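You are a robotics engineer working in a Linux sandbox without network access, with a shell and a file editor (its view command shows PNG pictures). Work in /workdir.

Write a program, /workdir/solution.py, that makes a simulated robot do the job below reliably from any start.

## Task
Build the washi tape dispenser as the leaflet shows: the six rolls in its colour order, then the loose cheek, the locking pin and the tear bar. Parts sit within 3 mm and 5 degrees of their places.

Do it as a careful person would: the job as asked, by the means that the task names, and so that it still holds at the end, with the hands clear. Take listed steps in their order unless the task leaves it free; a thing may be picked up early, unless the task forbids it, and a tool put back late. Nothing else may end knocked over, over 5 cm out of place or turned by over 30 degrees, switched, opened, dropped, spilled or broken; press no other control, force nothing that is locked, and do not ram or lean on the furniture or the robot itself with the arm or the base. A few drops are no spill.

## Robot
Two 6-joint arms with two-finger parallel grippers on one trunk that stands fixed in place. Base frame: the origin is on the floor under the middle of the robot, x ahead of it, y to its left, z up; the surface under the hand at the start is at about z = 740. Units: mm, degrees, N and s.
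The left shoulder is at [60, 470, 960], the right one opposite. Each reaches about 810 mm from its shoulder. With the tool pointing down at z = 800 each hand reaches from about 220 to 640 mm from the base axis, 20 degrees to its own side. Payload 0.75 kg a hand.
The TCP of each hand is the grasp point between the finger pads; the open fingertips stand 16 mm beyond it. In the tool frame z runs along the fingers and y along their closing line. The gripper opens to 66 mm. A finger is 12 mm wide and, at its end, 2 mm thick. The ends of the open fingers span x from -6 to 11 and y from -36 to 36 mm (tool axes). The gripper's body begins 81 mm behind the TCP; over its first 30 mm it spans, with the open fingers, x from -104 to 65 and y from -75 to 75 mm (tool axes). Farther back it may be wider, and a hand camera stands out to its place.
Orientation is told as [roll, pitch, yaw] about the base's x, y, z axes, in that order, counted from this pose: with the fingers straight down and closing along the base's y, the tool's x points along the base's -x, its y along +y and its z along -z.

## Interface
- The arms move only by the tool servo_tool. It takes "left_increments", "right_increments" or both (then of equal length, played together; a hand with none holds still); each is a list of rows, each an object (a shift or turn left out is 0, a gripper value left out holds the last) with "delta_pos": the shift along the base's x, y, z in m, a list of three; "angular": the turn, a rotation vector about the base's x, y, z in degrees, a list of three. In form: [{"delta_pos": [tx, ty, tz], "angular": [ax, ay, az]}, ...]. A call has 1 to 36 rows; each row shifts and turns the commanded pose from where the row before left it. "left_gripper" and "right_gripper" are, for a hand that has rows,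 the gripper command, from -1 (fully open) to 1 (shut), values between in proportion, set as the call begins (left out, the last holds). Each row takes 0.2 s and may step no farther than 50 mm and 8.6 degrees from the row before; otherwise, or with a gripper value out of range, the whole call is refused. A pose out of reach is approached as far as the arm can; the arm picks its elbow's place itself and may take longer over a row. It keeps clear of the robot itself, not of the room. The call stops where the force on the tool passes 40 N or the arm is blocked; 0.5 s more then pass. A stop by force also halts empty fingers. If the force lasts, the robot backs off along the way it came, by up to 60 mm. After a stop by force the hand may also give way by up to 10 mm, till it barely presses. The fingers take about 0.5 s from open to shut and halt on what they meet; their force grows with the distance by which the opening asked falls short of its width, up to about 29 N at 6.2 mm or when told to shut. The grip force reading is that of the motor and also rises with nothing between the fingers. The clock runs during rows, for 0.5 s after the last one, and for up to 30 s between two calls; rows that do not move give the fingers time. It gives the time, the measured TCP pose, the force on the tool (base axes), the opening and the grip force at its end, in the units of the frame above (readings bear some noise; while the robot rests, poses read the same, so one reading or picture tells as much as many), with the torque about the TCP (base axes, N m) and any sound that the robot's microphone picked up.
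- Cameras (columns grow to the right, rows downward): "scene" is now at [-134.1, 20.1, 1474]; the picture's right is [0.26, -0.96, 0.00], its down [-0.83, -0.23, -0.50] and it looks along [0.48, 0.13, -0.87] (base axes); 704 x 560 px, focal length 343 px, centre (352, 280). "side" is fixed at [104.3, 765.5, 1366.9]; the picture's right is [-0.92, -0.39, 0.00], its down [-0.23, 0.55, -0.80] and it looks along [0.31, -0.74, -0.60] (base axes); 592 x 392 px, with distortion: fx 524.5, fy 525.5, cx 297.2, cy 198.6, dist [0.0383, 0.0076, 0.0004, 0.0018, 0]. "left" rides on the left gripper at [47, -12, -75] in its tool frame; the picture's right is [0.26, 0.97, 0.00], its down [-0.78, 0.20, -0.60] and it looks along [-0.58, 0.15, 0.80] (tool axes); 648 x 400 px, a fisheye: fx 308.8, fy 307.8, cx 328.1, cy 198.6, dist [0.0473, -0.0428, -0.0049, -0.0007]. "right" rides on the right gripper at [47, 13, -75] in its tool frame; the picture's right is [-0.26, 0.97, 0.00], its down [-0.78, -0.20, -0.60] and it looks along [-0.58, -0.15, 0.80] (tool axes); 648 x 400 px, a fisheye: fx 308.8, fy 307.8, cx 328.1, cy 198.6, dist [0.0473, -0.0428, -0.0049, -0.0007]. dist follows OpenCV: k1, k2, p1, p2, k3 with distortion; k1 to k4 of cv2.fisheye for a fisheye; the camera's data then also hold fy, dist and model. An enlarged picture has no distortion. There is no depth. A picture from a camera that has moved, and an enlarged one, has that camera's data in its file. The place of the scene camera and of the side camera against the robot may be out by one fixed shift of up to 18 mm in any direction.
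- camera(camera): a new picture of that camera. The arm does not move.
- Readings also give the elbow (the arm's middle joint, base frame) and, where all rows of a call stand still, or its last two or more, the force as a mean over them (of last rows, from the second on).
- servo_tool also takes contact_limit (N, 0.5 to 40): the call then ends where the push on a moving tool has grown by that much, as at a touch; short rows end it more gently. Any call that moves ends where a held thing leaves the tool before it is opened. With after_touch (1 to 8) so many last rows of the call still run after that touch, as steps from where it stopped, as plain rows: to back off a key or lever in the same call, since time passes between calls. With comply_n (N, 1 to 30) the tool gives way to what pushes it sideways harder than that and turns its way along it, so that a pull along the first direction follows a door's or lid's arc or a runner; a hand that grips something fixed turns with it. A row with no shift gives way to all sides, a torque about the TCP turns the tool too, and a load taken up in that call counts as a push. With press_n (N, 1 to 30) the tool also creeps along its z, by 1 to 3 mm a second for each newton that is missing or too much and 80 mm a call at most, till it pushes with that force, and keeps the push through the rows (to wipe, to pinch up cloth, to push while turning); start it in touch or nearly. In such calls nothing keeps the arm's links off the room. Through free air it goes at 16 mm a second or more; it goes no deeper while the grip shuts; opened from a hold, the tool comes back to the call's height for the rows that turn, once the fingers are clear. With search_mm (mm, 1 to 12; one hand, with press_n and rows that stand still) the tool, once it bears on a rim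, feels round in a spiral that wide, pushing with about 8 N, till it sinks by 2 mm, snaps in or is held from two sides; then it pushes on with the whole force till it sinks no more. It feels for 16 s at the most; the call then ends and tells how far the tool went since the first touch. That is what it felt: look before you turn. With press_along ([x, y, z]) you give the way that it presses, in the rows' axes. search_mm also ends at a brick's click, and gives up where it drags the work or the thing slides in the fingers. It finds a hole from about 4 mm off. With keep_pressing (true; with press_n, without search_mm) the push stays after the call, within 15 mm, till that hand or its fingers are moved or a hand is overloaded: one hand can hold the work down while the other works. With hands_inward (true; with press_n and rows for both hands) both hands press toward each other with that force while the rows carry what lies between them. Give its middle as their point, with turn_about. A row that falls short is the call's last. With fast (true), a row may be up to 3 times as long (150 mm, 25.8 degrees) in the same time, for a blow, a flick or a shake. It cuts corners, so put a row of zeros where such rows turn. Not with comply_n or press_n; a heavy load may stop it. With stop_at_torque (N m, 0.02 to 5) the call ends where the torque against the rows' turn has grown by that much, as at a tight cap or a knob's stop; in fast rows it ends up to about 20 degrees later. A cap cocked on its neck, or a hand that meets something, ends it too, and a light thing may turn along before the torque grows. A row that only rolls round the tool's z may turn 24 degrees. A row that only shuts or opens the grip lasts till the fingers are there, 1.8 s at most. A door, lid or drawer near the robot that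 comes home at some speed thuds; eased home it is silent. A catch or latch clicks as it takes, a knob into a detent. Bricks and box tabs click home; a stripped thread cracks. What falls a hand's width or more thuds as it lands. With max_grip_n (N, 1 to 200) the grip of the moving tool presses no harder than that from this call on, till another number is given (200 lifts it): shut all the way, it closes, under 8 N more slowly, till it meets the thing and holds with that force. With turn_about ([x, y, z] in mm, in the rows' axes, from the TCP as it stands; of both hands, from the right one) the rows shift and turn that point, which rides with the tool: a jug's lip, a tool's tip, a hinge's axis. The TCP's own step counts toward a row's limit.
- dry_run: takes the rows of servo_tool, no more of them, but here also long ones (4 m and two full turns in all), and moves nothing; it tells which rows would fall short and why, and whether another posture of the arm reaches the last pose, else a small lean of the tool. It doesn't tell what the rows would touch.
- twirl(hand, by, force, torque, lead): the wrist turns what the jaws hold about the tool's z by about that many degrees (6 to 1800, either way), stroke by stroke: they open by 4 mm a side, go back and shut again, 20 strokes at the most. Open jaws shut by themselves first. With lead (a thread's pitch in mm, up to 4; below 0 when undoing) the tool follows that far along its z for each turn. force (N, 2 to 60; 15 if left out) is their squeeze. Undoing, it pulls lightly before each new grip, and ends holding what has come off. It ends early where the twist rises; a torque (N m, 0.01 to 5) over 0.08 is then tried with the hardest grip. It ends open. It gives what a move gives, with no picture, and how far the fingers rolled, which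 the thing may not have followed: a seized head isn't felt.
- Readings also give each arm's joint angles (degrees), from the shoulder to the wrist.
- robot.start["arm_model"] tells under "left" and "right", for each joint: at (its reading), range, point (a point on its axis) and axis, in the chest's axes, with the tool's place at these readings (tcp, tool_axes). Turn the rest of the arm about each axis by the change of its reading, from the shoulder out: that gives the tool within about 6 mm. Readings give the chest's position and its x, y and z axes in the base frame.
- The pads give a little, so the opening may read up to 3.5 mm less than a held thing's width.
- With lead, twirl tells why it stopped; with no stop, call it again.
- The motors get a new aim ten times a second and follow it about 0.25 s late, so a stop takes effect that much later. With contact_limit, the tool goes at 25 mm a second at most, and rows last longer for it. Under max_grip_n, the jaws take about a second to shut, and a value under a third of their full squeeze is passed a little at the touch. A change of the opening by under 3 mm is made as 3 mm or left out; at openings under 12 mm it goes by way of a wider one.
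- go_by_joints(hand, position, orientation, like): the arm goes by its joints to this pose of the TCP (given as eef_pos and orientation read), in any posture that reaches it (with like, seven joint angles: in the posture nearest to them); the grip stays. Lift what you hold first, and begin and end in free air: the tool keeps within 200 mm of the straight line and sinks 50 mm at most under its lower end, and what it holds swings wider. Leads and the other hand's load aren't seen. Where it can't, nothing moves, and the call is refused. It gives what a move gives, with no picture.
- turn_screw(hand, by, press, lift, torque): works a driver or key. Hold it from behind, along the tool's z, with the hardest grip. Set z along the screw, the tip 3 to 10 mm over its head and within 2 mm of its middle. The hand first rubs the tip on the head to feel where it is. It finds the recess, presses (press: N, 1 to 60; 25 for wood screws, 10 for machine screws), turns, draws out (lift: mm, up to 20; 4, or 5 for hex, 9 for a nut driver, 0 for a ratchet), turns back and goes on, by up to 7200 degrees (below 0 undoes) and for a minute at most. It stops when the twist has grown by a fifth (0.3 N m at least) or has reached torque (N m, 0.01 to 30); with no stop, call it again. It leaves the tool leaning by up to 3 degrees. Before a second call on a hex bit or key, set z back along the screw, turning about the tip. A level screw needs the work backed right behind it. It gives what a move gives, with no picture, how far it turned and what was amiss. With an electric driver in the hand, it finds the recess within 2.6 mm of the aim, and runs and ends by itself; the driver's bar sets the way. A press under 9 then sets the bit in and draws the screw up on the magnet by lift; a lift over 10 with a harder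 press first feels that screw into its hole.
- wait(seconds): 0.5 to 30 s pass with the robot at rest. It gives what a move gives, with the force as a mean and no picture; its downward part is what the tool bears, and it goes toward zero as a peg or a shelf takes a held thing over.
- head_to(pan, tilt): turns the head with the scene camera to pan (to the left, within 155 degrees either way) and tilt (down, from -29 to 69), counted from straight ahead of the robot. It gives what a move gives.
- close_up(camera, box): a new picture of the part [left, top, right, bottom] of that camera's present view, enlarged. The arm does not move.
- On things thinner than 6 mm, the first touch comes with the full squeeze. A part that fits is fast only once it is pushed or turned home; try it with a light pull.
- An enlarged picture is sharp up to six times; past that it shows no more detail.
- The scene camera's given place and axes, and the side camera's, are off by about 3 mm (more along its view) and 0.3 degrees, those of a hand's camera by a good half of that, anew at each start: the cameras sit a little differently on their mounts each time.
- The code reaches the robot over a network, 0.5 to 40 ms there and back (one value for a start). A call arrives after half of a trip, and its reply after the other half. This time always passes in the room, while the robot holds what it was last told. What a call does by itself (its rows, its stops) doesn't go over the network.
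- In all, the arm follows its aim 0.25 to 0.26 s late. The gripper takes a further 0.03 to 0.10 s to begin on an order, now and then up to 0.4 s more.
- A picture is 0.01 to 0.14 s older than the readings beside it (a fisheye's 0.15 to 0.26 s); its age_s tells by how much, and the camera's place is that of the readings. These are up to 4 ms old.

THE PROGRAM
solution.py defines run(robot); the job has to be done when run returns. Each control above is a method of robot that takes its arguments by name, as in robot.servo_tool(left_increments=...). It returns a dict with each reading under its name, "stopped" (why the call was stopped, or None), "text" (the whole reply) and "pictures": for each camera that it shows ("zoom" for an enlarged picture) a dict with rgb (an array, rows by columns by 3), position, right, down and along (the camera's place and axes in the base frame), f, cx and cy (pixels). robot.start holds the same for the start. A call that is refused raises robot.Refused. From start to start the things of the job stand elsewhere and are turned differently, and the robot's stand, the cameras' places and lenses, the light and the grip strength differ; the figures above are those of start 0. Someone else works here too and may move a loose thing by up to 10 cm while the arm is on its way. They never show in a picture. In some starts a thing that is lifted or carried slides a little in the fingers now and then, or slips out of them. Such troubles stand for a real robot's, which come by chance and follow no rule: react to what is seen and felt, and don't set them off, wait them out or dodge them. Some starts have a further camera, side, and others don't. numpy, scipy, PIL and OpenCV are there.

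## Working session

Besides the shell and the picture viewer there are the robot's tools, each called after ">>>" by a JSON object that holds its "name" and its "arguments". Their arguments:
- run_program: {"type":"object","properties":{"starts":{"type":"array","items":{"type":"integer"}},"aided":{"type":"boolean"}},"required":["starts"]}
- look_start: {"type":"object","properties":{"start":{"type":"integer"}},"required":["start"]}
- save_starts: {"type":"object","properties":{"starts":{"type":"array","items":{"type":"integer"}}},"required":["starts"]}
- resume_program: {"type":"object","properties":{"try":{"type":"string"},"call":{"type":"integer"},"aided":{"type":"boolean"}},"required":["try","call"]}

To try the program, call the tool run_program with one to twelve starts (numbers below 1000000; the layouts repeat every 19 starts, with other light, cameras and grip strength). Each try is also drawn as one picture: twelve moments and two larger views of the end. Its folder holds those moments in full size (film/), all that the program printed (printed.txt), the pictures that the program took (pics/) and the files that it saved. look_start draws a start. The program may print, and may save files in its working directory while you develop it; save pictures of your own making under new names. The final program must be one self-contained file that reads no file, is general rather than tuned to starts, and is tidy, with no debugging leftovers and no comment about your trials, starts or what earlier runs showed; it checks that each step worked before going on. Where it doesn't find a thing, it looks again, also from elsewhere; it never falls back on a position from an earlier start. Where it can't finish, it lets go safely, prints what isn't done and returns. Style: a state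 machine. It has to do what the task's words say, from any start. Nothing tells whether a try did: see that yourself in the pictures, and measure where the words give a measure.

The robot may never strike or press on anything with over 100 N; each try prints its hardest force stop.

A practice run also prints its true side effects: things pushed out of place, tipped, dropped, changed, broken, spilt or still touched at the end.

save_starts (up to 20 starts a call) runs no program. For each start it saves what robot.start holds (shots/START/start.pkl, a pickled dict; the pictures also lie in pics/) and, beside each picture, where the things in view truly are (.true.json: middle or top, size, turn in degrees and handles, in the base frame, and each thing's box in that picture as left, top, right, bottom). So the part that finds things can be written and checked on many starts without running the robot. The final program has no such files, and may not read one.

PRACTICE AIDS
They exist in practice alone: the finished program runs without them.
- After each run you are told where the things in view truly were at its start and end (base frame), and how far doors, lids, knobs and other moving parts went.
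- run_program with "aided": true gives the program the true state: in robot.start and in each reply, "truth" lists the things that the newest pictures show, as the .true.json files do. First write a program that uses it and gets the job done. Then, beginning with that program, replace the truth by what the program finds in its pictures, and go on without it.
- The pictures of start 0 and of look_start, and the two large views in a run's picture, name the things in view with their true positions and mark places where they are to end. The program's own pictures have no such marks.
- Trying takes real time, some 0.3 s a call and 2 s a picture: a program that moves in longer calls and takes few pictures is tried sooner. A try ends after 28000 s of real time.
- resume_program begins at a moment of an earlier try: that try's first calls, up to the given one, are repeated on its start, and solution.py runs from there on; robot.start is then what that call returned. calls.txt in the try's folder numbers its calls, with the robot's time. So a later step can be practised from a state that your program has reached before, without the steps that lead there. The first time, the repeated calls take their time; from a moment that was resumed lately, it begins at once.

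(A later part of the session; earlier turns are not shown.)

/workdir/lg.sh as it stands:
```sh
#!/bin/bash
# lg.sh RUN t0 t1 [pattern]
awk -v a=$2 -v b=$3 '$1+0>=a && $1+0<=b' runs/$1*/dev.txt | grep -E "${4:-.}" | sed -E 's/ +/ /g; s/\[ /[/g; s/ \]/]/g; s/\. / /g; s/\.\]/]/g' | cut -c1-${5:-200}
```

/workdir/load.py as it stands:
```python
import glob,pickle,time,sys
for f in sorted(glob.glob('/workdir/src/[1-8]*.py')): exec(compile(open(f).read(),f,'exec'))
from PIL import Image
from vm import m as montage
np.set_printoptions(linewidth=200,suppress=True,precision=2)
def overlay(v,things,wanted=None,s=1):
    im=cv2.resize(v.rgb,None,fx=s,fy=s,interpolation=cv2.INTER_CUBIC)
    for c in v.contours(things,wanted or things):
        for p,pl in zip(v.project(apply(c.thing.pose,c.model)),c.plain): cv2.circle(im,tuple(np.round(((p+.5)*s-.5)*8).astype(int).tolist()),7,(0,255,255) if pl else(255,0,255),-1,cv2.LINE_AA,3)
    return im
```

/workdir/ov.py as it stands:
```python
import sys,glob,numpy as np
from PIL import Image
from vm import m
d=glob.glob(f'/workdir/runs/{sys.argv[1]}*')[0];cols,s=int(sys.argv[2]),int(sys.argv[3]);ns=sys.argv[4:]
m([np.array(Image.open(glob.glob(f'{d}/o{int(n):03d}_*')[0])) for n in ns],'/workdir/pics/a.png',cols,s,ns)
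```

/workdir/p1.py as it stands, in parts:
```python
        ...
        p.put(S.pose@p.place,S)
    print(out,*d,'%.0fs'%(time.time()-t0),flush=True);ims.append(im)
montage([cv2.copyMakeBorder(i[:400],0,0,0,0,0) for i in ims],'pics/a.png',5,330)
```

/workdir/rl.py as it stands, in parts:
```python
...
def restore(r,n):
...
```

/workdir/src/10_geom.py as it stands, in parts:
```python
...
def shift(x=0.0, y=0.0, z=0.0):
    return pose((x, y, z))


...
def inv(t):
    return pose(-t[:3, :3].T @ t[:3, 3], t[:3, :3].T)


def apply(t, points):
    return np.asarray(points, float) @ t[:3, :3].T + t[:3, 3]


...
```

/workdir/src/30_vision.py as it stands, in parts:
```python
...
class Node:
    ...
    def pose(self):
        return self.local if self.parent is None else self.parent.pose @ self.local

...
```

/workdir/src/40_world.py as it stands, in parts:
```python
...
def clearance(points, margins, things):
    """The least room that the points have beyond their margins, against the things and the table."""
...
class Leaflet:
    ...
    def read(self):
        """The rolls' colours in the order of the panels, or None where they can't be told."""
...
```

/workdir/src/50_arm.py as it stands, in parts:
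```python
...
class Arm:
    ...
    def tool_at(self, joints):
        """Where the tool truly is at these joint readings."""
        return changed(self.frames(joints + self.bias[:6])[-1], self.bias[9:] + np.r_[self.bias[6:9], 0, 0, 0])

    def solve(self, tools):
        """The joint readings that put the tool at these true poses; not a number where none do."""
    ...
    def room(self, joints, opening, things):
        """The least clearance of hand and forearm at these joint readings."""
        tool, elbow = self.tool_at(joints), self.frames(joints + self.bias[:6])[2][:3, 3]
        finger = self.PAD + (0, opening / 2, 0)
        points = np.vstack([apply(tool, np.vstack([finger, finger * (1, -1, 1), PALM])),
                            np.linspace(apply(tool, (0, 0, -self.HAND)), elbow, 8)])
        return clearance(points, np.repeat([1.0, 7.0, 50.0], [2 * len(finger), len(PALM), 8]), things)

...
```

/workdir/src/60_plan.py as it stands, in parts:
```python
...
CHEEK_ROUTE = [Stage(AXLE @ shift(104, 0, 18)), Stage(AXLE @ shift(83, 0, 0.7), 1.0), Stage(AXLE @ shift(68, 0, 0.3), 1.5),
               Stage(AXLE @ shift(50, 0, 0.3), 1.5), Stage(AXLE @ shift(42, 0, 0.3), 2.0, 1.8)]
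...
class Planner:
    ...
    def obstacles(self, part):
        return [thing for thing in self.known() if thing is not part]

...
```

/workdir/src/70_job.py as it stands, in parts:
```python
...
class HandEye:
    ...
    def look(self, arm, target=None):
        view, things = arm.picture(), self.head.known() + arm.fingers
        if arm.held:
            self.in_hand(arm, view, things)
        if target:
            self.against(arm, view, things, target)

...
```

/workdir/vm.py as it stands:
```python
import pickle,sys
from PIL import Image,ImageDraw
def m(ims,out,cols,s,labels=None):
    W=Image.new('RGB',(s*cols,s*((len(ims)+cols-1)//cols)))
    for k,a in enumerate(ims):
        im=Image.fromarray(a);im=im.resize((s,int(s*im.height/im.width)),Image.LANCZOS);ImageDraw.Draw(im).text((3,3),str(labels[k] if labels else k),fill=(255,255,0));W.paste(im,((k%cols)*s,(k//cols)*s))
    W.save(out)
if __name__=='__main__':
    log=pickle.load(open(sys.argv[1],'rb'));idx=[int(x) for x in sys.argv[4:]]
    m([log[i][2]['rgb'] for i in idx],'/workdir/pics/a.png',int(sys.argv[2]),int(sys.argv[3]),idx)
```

>>> {"name": "run_program", "arguments": {"starts": [0,1]}}

```text
start 0: the program ran to its end; ended at 212 s after 121 calls; force stops 0; side effects: none; picture: runs/019_start0/film.png
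truly, at the start (base frame, mm): dispenser stand middle [383.0, -12.0, 782.0], turned 162.0 degrees; washi roll middle [288.0, -195.0, 767.0], turned -67.0 degrees; washi roll middle [380.0, 260.0, 767.0], turned -74.0 degrees; washi roll middle [350.0, 366.0, 767.0], turned -74.0 degrees; washi roll middle [309.0, -246.0, 767.0], turned -67.0 degrees; washi roll middle [365.0, 313.0, 767.0], turned -74.0 degrees; washi roll middle [267.0, -144.0, 767.0], turned -67.0 degrees; loose cheek middle [549.0, -203.0, 776.0], turned -105.0 degrees; locking pin middle [532.0, 168.0, 790.0], turned -76.0 degrees; tear bar middle [507.0, 263.0, 776.0], turned -76.0 degrees; roll rest middle [288.0, -195.0, 745.0], turned -67.0 degrees; roll rest middle [365.0, 313.0, 745.0], turned -74.0 degrees; parts block middle [513.0, 241.0, 753.0], turned -76.0 degrees; leaflet middle [729.0, 47.0, 873.0], turned -83.0 degrees
truly, at the end (base frame, mm): dispenser stand middle [358.0, -79.0, 782.0], turned 153.0 degrees; washi roll middle [289.0, -195.0, 767.0], turned 23.0 degrees; washi roll middle [380.0, 260.0, 767.0], turned -74.0 degrees; washi roll middle [350.0, 366.0, 767.0], turned -74.0 degrees; washi roll middle [319.0, -152.0, 750.0], turned 40.0 degrees; washi roll middle [365.0, 313.0, 767.0], turned -74.0 degrees; washi roll middle [267.0, -145.0, 767.0], turned -157.0 degrees; loose cheek middle [549.0, -203.0, 776.0], turned -105.0 degrees; locking pin middle [532.0, 168.0, 790.0], turned -76.0 degrees; tear bar middle [507.0, 263.0, 776.0], turned -76.0 degrees; roll rest middle [289.0, -195.0, 745.0], turned -67.0 degrees; roll rest middle [365.0, 313.0, 745.0], turned -74.0 degrees; parts block middle [513.0, 241.0, 753.0], turned -76.0 degrees
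[blue roll c73 n9] carry: the stand is not where it was
[blue roll c85 n12] pick: the blue roll is not where it was
[blue roll c103 n15] pick: the blue roll is not where it was
[blue roll c121 n18] pick: the blue roll is not where it was
Not in place: blue roll, yellow roll, red roll, green roll, purple roll, orange roll, cheek, pin, tear bar
calls 121 looks 18 cpu 52

start 1: the program ran to its end; ended at 836 s after 581 calls; force stops 0; side effects: none; picture: runs/019_start1/film.png
truly, at the start (base frame, mm): dispenser stand middle [354.0, 107.0, 782.0], turned -93.0 degrees; washi roll middle [290.0, -133.0, 767.0], turned -116.0 degrees; washi roll middle [301.0, 322.0, 767.0], turned -62.0 degrees; washi roll middle [249.0, 419.0, 767.0], turned -62.0 degrees; washi roll middle [266.0, -183.0, 767.0], turned -116.0 degrees; washi roll middle [275.0, 370.0, 767.0], turned -62.0 degrees; washi roll middle [314.0, -84.0, 767.0], turned -116.0 degrees; loose cheek middle [472.0, -116.0, 776.0], turned -80.0 degrees; locking pin middle [384.0, 258.0, 790.0], turned -117.0 degrees; tear bar middle [428.0, 345.0, 776.0], turned -117.0 degrees; roll rest middle [290.0, -133.0, 745.0], turned -116.0 degrees; parts block middle [418.0, 325.0, 753.0], turned -117.0 degrees; roll rest middle [275.0, 370.0, 745.0], turned -62.0 degrees; leaflet middle [659.0, 94.0, 873.0], turned -89.0 degrees
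truly, at the end (base frame, mm): dispenser stand middle [292.0, 78.0, 782.0], turned -94.0 degrees; washi roll middle [302.0, 129.0, 794.0], turned -4.0 degrees; washi roll middle [301.0, 114.0, 794.0], turned 176.0 degrees; washi roll middle [300.0, 99.0, 794.0], turned -4.0 degrees; washi roll middle [299.0, 82.0, 794.0], turned -4.0 degrees; washi roll middle [298.0, 66.0, 794.0], turned -4.0 degrees; washi roll middle [297.0, 51.0, 794.0], turned -4.0 degrees; loose cheek middle [286.0, 36.0, 788.0], turned -95.0 degrees; locking pin middle [384.0, 258.0, 790.0], turned -117.0 degrees; tear bar middle [428.0, 345.0, 776.0], turned -117.0 degrees; roll rest middle [274.0, 370.0, 745.0], turned -61.0 degrees; parts block middle [418.0, 325.0, 753.0], turned -117.0 degrees; roll rest middle [290.0, -134.0, 745.0], turned -116.0 degrees
[pin c534 n73] pick: the pin is not where it was
[pin c551 n76] pick: the pin is not where it was
[pin c567 n79] pick: the pin is not where it was
[red roll c581 n81] prepare: no arm can take the red roll
Not in place: pin, tear bar
calls 581 looks 81 cpu 106
```

```bash
cd /workdir && for r in 017_start0 019_start0 019_start1; do ls -l --time-style=full-iso runs/$r/o001* runs/$r/o010* runs/$r/dev.txt runs/$r/film.png | awk '{print $7,$9}'; done; ./lg.sh 019_start0 15 135
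```

```text
23:55:21.134292283 runs/017_start0/dev.txt
00:00:00.000000000 runs/017_start0/film.png
23:28:33.223668592 runs/017_start0/o001_all.jpg
23:30:57.149566523 runs/017_start0/o010_right.jpg
00:12:31.461811591 runs/019_start0/dev.txt
00:00:00.000000000 runs/019_start0/film.png
00:07:47.106307050 runs/019_start0/o001_all.jpg
00:10:10.807889204 runs/019_start0/o010_all.jpg
00:30:15.113712312 runs/019_start1/dev.txt
00:00:00.000000000 runs/019_start1/film.png
00:07:52.787946581 runs/019_start1/o001_all.jpg
00:10:31.885121278 runs/019_start1/o010_right.jpg
 15.4 found 1 [-0 -0 -8.2 -0.2 0.1 -0] missing []
 15.4 == choose call 14
 15.4 inspect 2
 15.4 == draw_near blue roll call 16
 43.6 travel right 47 miss [-2.2 -4 -2 0.1 -0.3 0.3] lead [1.8 3.1 -12.5 -0.6 -0 -0.2]
 43.6 look 3 c20 | stand 0.91/1335 [-35.6 50.3 -0.5 2.3 0.1 8.9] w 56.0
 46.9 travel right 6 miss [-0.5 -1.5 0.2 -0.1 -0 0] lead [2.2 4 -12.6 -0.5 -0 -0.2]
 48.2 look 4 c23 | stand 0.93/1597 [3.5 4.1 0.3 -0.3 -0.5 0.2] w 56.0
 61.2 feel True 10 [-0.1 -0.2 0.4 -0 0.1 -0] F [-3.3, -3.8, -1.6]
 76.8 feel True 3 [0.3 0 -0.5 -0 -0 0.1] F [-1.0, -0.8, -3.2]
 88.3 travel right 42 miss [2.1 4.3 0.5 -0.2 0.3 -0.1] lead [0.7 0.5 -13.1 -0.3 -0.2 -0.1]
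 88.3 == choose blue roll call 50
 88.3 inspect 5
 88.3 == prepare blue roll call 54
 88.3 plan right 1.1 stand [-51.8 7 55.2] lean 10 10 cpu 1.5
 88.3 == pick blue roll call 54
 100.1 travel right 32 miss [-2.2 -1.8 1.8 -0.9 -0.1 0.3] lead [2.4 1.8 -14.6 0.5 -0.2 -0.3]
 100.1 look 6 c56 | blue roll 0.57/345 [-4.4 3.7 -1.4 0.3 0.1 -6.5] w 61.8
 104.0 look 7 c59 | blue roll 0.72/531 [-2.1 0.7 0.4 -0.2 -0.3 -0.6] w 61.8
 113.2 feel True 6 [0.1 -0.4 0.7 -0 0.3 0.1] F [-2.5, -3.4, 1.9]
 118.2 feel True 3 [0.1 0.8 1.3 0 0.2 -0] F [-0.5, -0.7, -3.7]
 118.2 look 8 c71 | blue roll 0.87/737 [1.4 -0.8 0.3 0.2 0.3 -0.5] w 42.9
 118.2 == carry blue roll call 71
 124.1 travel right 22 miss [0.5 0.1 -1.5 -0 -0.4 0.1] lead [2.1 2.8 -13.6 0.5 0.1 -0.1]
 124.1 look 9 c73 | blue roll 0.77/642 [-0 -0.7 0.2 0.1 0.1 0.1] | stand 0.00/0 [-2.5 0.3 0.2 -0 -0.2 -1.7] at [85.9 5.9 96.5] w 42.9
 124.1 TROUBLE Trouble('the stand is not where it was')
 124.1 == recover blue roll call 73
 124.1 found 10 [-0 -0 -8.2 -0.2 0.1 -0] missing []
 124.1 == release blue roll call 73
 129.8 feel True 3 [0.3 0.9 0.2 -0.1 -0.1 0] F [0.4, -0.9, -2.5]
```

```bash
cd /workdir && ./lg.sh 019_start1 0 2000 'inspect|False|NOTE' | tail -8;  ./lg.sh 019_start1 640 775 'look|feel|plan'; python3 ov.py 019_start1 3 500 66 68 71 72 73 80
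```

```text
 415.0 inspect 35 blue roll [-0.1 -0.2 0.3] yellow roll [-0.6 -0.1 0.3] red roll [-1 -0.4 0.2]
 507.7 inspect 46 blue roll [-0.1 -0.2 0.3] yellow roll [-0.5 -0.1 0.4] red roll [-0.4 -0.5 0.2] green roll [0.6 -0.9 1.4]
 598.7 inspect 55 blue roll [-0 -0.2 0.4] yellow roll [-0.5 -0 0.2] red roll [-0.5 -0.6 0.4] green roll [0.3 -0.3 0.4] purple roll [0.8 -0.8 1.1]
 684.9 inspect 63 blue roll [-0 -0.1 0.3] yellow roll [-0.5 -0 0.3] red roll [-1.6 -0.3 0.2] green roll [-0 -0.5 0.8] purple roll [0.6 -0.4 0.4] orange roll [0.2 -0.2 0]
 763.1 inspect 72 blue roll [0 -0.2 0.3] yellow roll [-0.4 -0.2 0.4] red roll [-1.9 -0.4 0.1] green roll [0.4 -0.3 0.4] purple roll [0.6 -0.2 0.2] orange roll [0 -0.3 0.1] cheek [-0.1 -0.5 0.5]
 783.0 inspect 75 blue roll [-0 -0.3 0.3] yellow roll [-0.5 -0.2 0.4] red roll [-2.2 -0.4 0] green roll [0.3 -0.4 0.4] purple roll [0.6 -0.4 0.2] orange roll [0.1 -0.4 0.1] cheek [-0.1 -0.8 0.7]
 806.8 inspect 78 blue roll [0 -0.3 0.3] yellow roll [-0.5 -0.3 0.4] red roll [-2.4 -0.3 -0] green roll [0.2 -0.4 0.4] purple roll [0.7 -0.4 0.3] orange roll [0.1 -0.4 0.1] cheek [-0.1 -0.9 1]
 831.6 inspect 81 blue roll [0.1 -0.3 0.4] yellow roll [-0.5 -0.3 0.4] red roll [-2.5 -0.3 -0.1] OFF green roll [0.1 -0.4 0.4] purple roll [0.7 -0.5 0.3] orange roll [0.1 -0.4 0.1] cheek [-0.1 -1 1.2]
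 646.1 feel True 11 [-0.1 0 -0.3 -0 0 0] F [-0.7, -0.2, 1.4]
 646.1 look 60 c453 | orange roll 0.90/910 [0.1 -0.2 -0.3 0.1 -0.2 -0.1] | stand 0.85/759 [0.2 -0.4 0.6 0 -0 0.1] at [84.6 7.4 56.6] w 42.6
 656.0 feel True 8 [0.5 -0.3 -0.6 0.1 0.1 0] F [-1.9, -7.7, -0.1]
 656.0 look 61 c462 | orange roll 0.79/518 [-0.5 0.1 0.1 -0.1 0.2 -0] | stand 0.83/1015 [0.2 -0.3 0.8 -0.4 0.3 0.1] at [47.2 7.6 56.2] w 42.6
 661.3 feel True 4 [-0.2 -0.5 0.3 0 -0.1 -0.2] F [-3.8, -7.3, 1.1]
 661.3 look 62 c467 | orange roll 0.73/470 [0.3 -0 0.2 -0.1 0.1 0.2] | stand 0.81/967 [0.3 0.9 -0.8 0.3 -0.3 -0] at [27.9 7.2 54.5] w 42.6
 672.6 feel True 6 [-0 0.1 -1.6 -0.1 0 -0.3] F [3.6, 6.9, -3.1]
 684.9 plan right 0.0 stand [42 7 56.3] lean 0 1 cpu 0.5
 697.2 look 64 c482 | cheek 0.98/520 [-1.2 -2.2 0.4 0.5 -0.2 0.1] w 49.6
 699.4 look 65 c484 | cheek 0.96/671 [-0.6 0.1 -0.9 -0.1 0 0.1] w 49.6
 712.2 feel True 9 [-0.3 0.1 -0.7 0.2 0 -0.3] F [-1.4, -2.4, 1.9]
 716.0 feel True 2 [0.2 -0.4 -1.6 -0.2 0 0.1] F [5.9, 4.3, -2.9]
 716.0 look 66 c499 | cheek 0.98/609 [-0.2 0.9 -0.3 -0.1 -0.1 -0.6] w 15.8
 720.9 look 67 c501 | cheek 0.98/620 [0 -0.2 0.2 -0 -0.1 -0] | stand 0.84/644 [-2.2 0.6 -0.1 -0.9 -0.9 0.7] at [105.8 7.8 74.3] w 15.8
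 728.2 feel True 6 [-0.4 0.6 0.3 0.1 0.2 0.1] F [-2.1, -6.3, 1.3]
 728.2 look 68 c508 | cheek 0.97/491 [0.1 0.3 -0 -0.1 -0 0] | stand 0.79/600 [-0.3 0.2 -0.6 0.5 -0.3 -0] at [82.6 6.3 56.5] w 15.8
 733.3 feel True 4 [-0 0.8 0 0.1 -0 -0.2] F [-2.8, -7.3, 1.3]
 733.3 look 69 c513 | cheek 0.97/287 [0.3 -0.4 -0.3 0.1 -0.1 -0] | stand 0.89/680 [-0.1 -0.7 -0.2 -0 -0.2 0.1] at [67.6 7.2 56.5] w 15.8
 738.4 feel True 4 [0.6 -0.1 0.2 -0.2 0.1 0.1] F [-2.4, -8.5, 0.5]
 738.4 look 70 c518 | cheek 0.96/322 [-0.3 0.2 -0.2 -0 0.1 0.1] | stand 0.94/757 [-0.1 0.5 -0.5 0.4 -0.3 0.1] at [49.7 7.2 56.5] w 15.8
 741.4 feel True 2 [-0.1 -0.6 0.1 -0 -0.1 -0.2] F [-2.5, -11.8, 1.8]
 741.4 look 71 c521 | cheek 0.92/379 [0.2 -0.2 0.2 0 -0.2 -0] | stand 0.85/848 [0.1 -0.3 0.3 0.3 -0.1 0] at [42.9 7.3 56.4] w 15.8
 749.2 feel True 5 [0.2 0.6 -0.8 -0.2 0.1 0.2] F [-0.7, -1.5, -3.0]
 763.1 plan left 0.0 stand [55.2 7 13.5] lean 1 1 cpu 0.3
 769.8 look 73 c534 | pin 0.75/67 [-0.7 -0.4 0.9 -0.4 0.9 -0.1] w 43.9
```

View /workdir/pics/a.png

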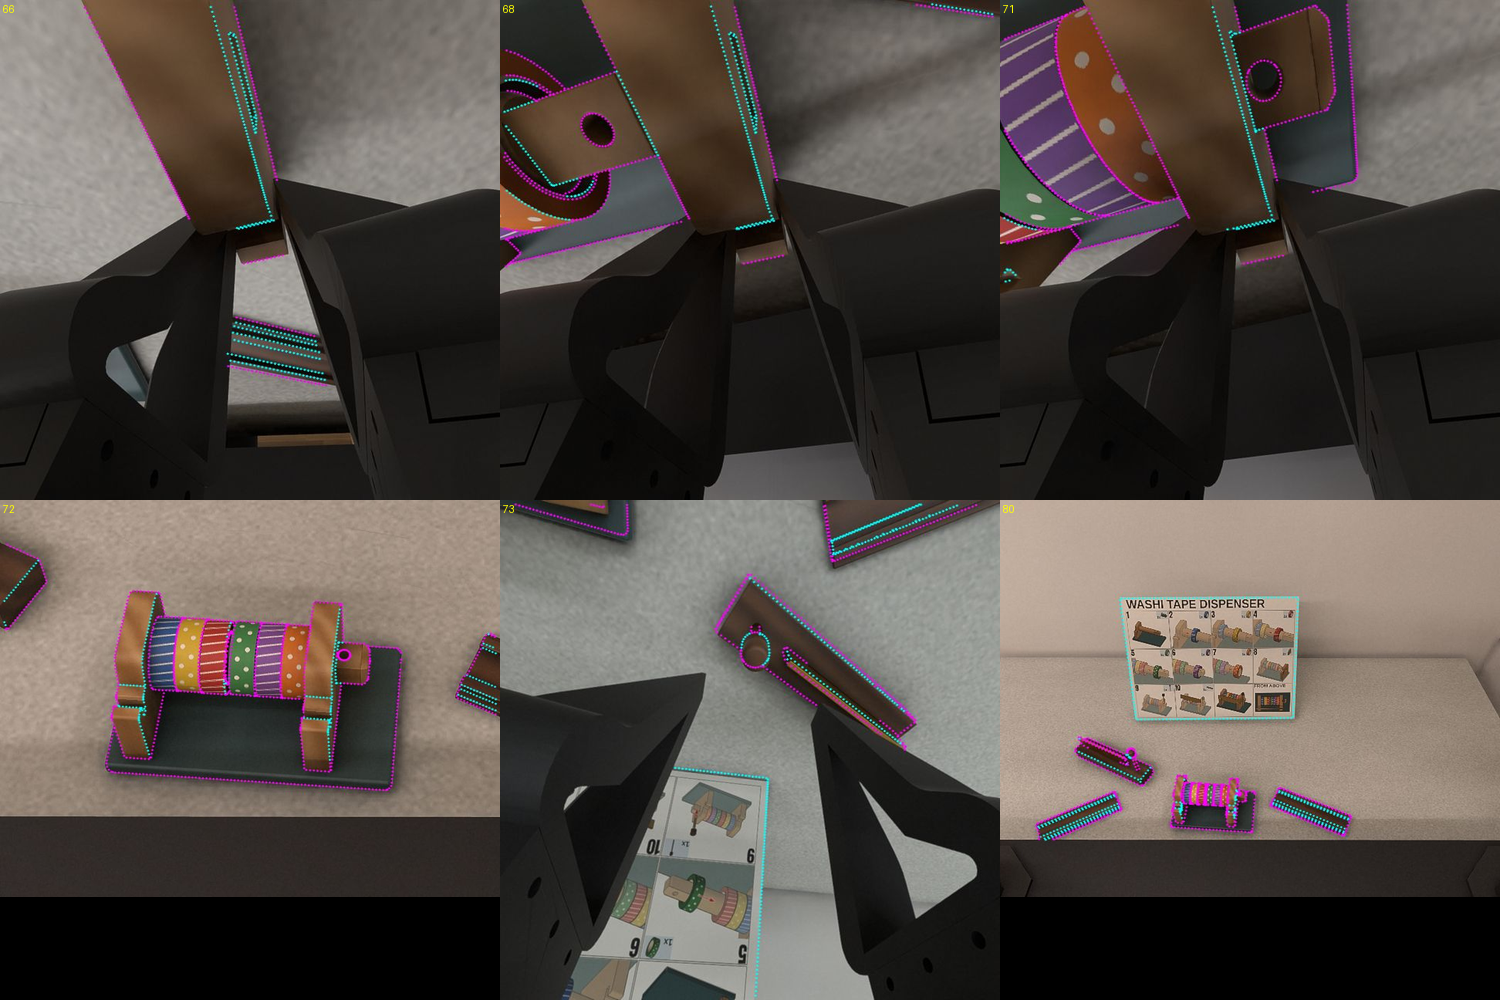

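```bash
cd /workdir && cat > r4.py <<'EOF'
exec(open('/workdir/rl.py').read())
job,arm,target=restore('017',79);job.eye.look(arm);P=job.planner;part=arm.held
goal=job.stand.pose@CHEEK_ROUTE[0].where@inv(part.pose)@arm.tool.pose
print(goal[:3,3],arm.joints,arm.solve(goal))
for z in range(0,120,15):
    q=arm.solve(shift(z=z)@goal);T=arm.tool_at(q)
    print(z,[(t.name,round(arm.room(q,15,[t]),1),round(clearance(apply(T@arm.grip.local@part.local,part.cloud),0.,[t]),1)) for t in P.obstacles(part) if t.name in('deck','stand')])
EOF
python3 r4.py; sed -i 's/^    print(out,\*d/    print(out,*d/' p1.py
```

```text
[223.79  35.18 815.29] [  31.35   50.37   61.64   -1.8    69.55 -134.3 ] [72.7  45.97 65.53 -2.16 69.74 -0.59]
0 [('stand', np.float64(29.3), np.float64(19.9)), ('deck', np.float64(16.6), np.float64(16.4))]
15 [('stand', 30.0, np.float64(25.9)), ('deck', np.float64(22.3), np.float64(16.5))]
30 [('stand', 30.0, np.float64(25.9)), ('deck', np.float64(28.3), np.float64(16.5))]
45 [('stand', 30.0, np.float64(27.7)), ('deck', 30.0, np.float64(16.6))]
60 [('stand', 30.0, 30.0), ('deck', 30.0, np.float64(17.4))]
75 [('stand', 30.0, 30.0), ('deck', 30.0, np.float64(23.9))]
90 [('stand', 30.0, 30.0), ('deck', 30.0, 30.0)]
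105 [('stand', 30.0, 30.0), ('deck', 30.0, 30.0)]
```

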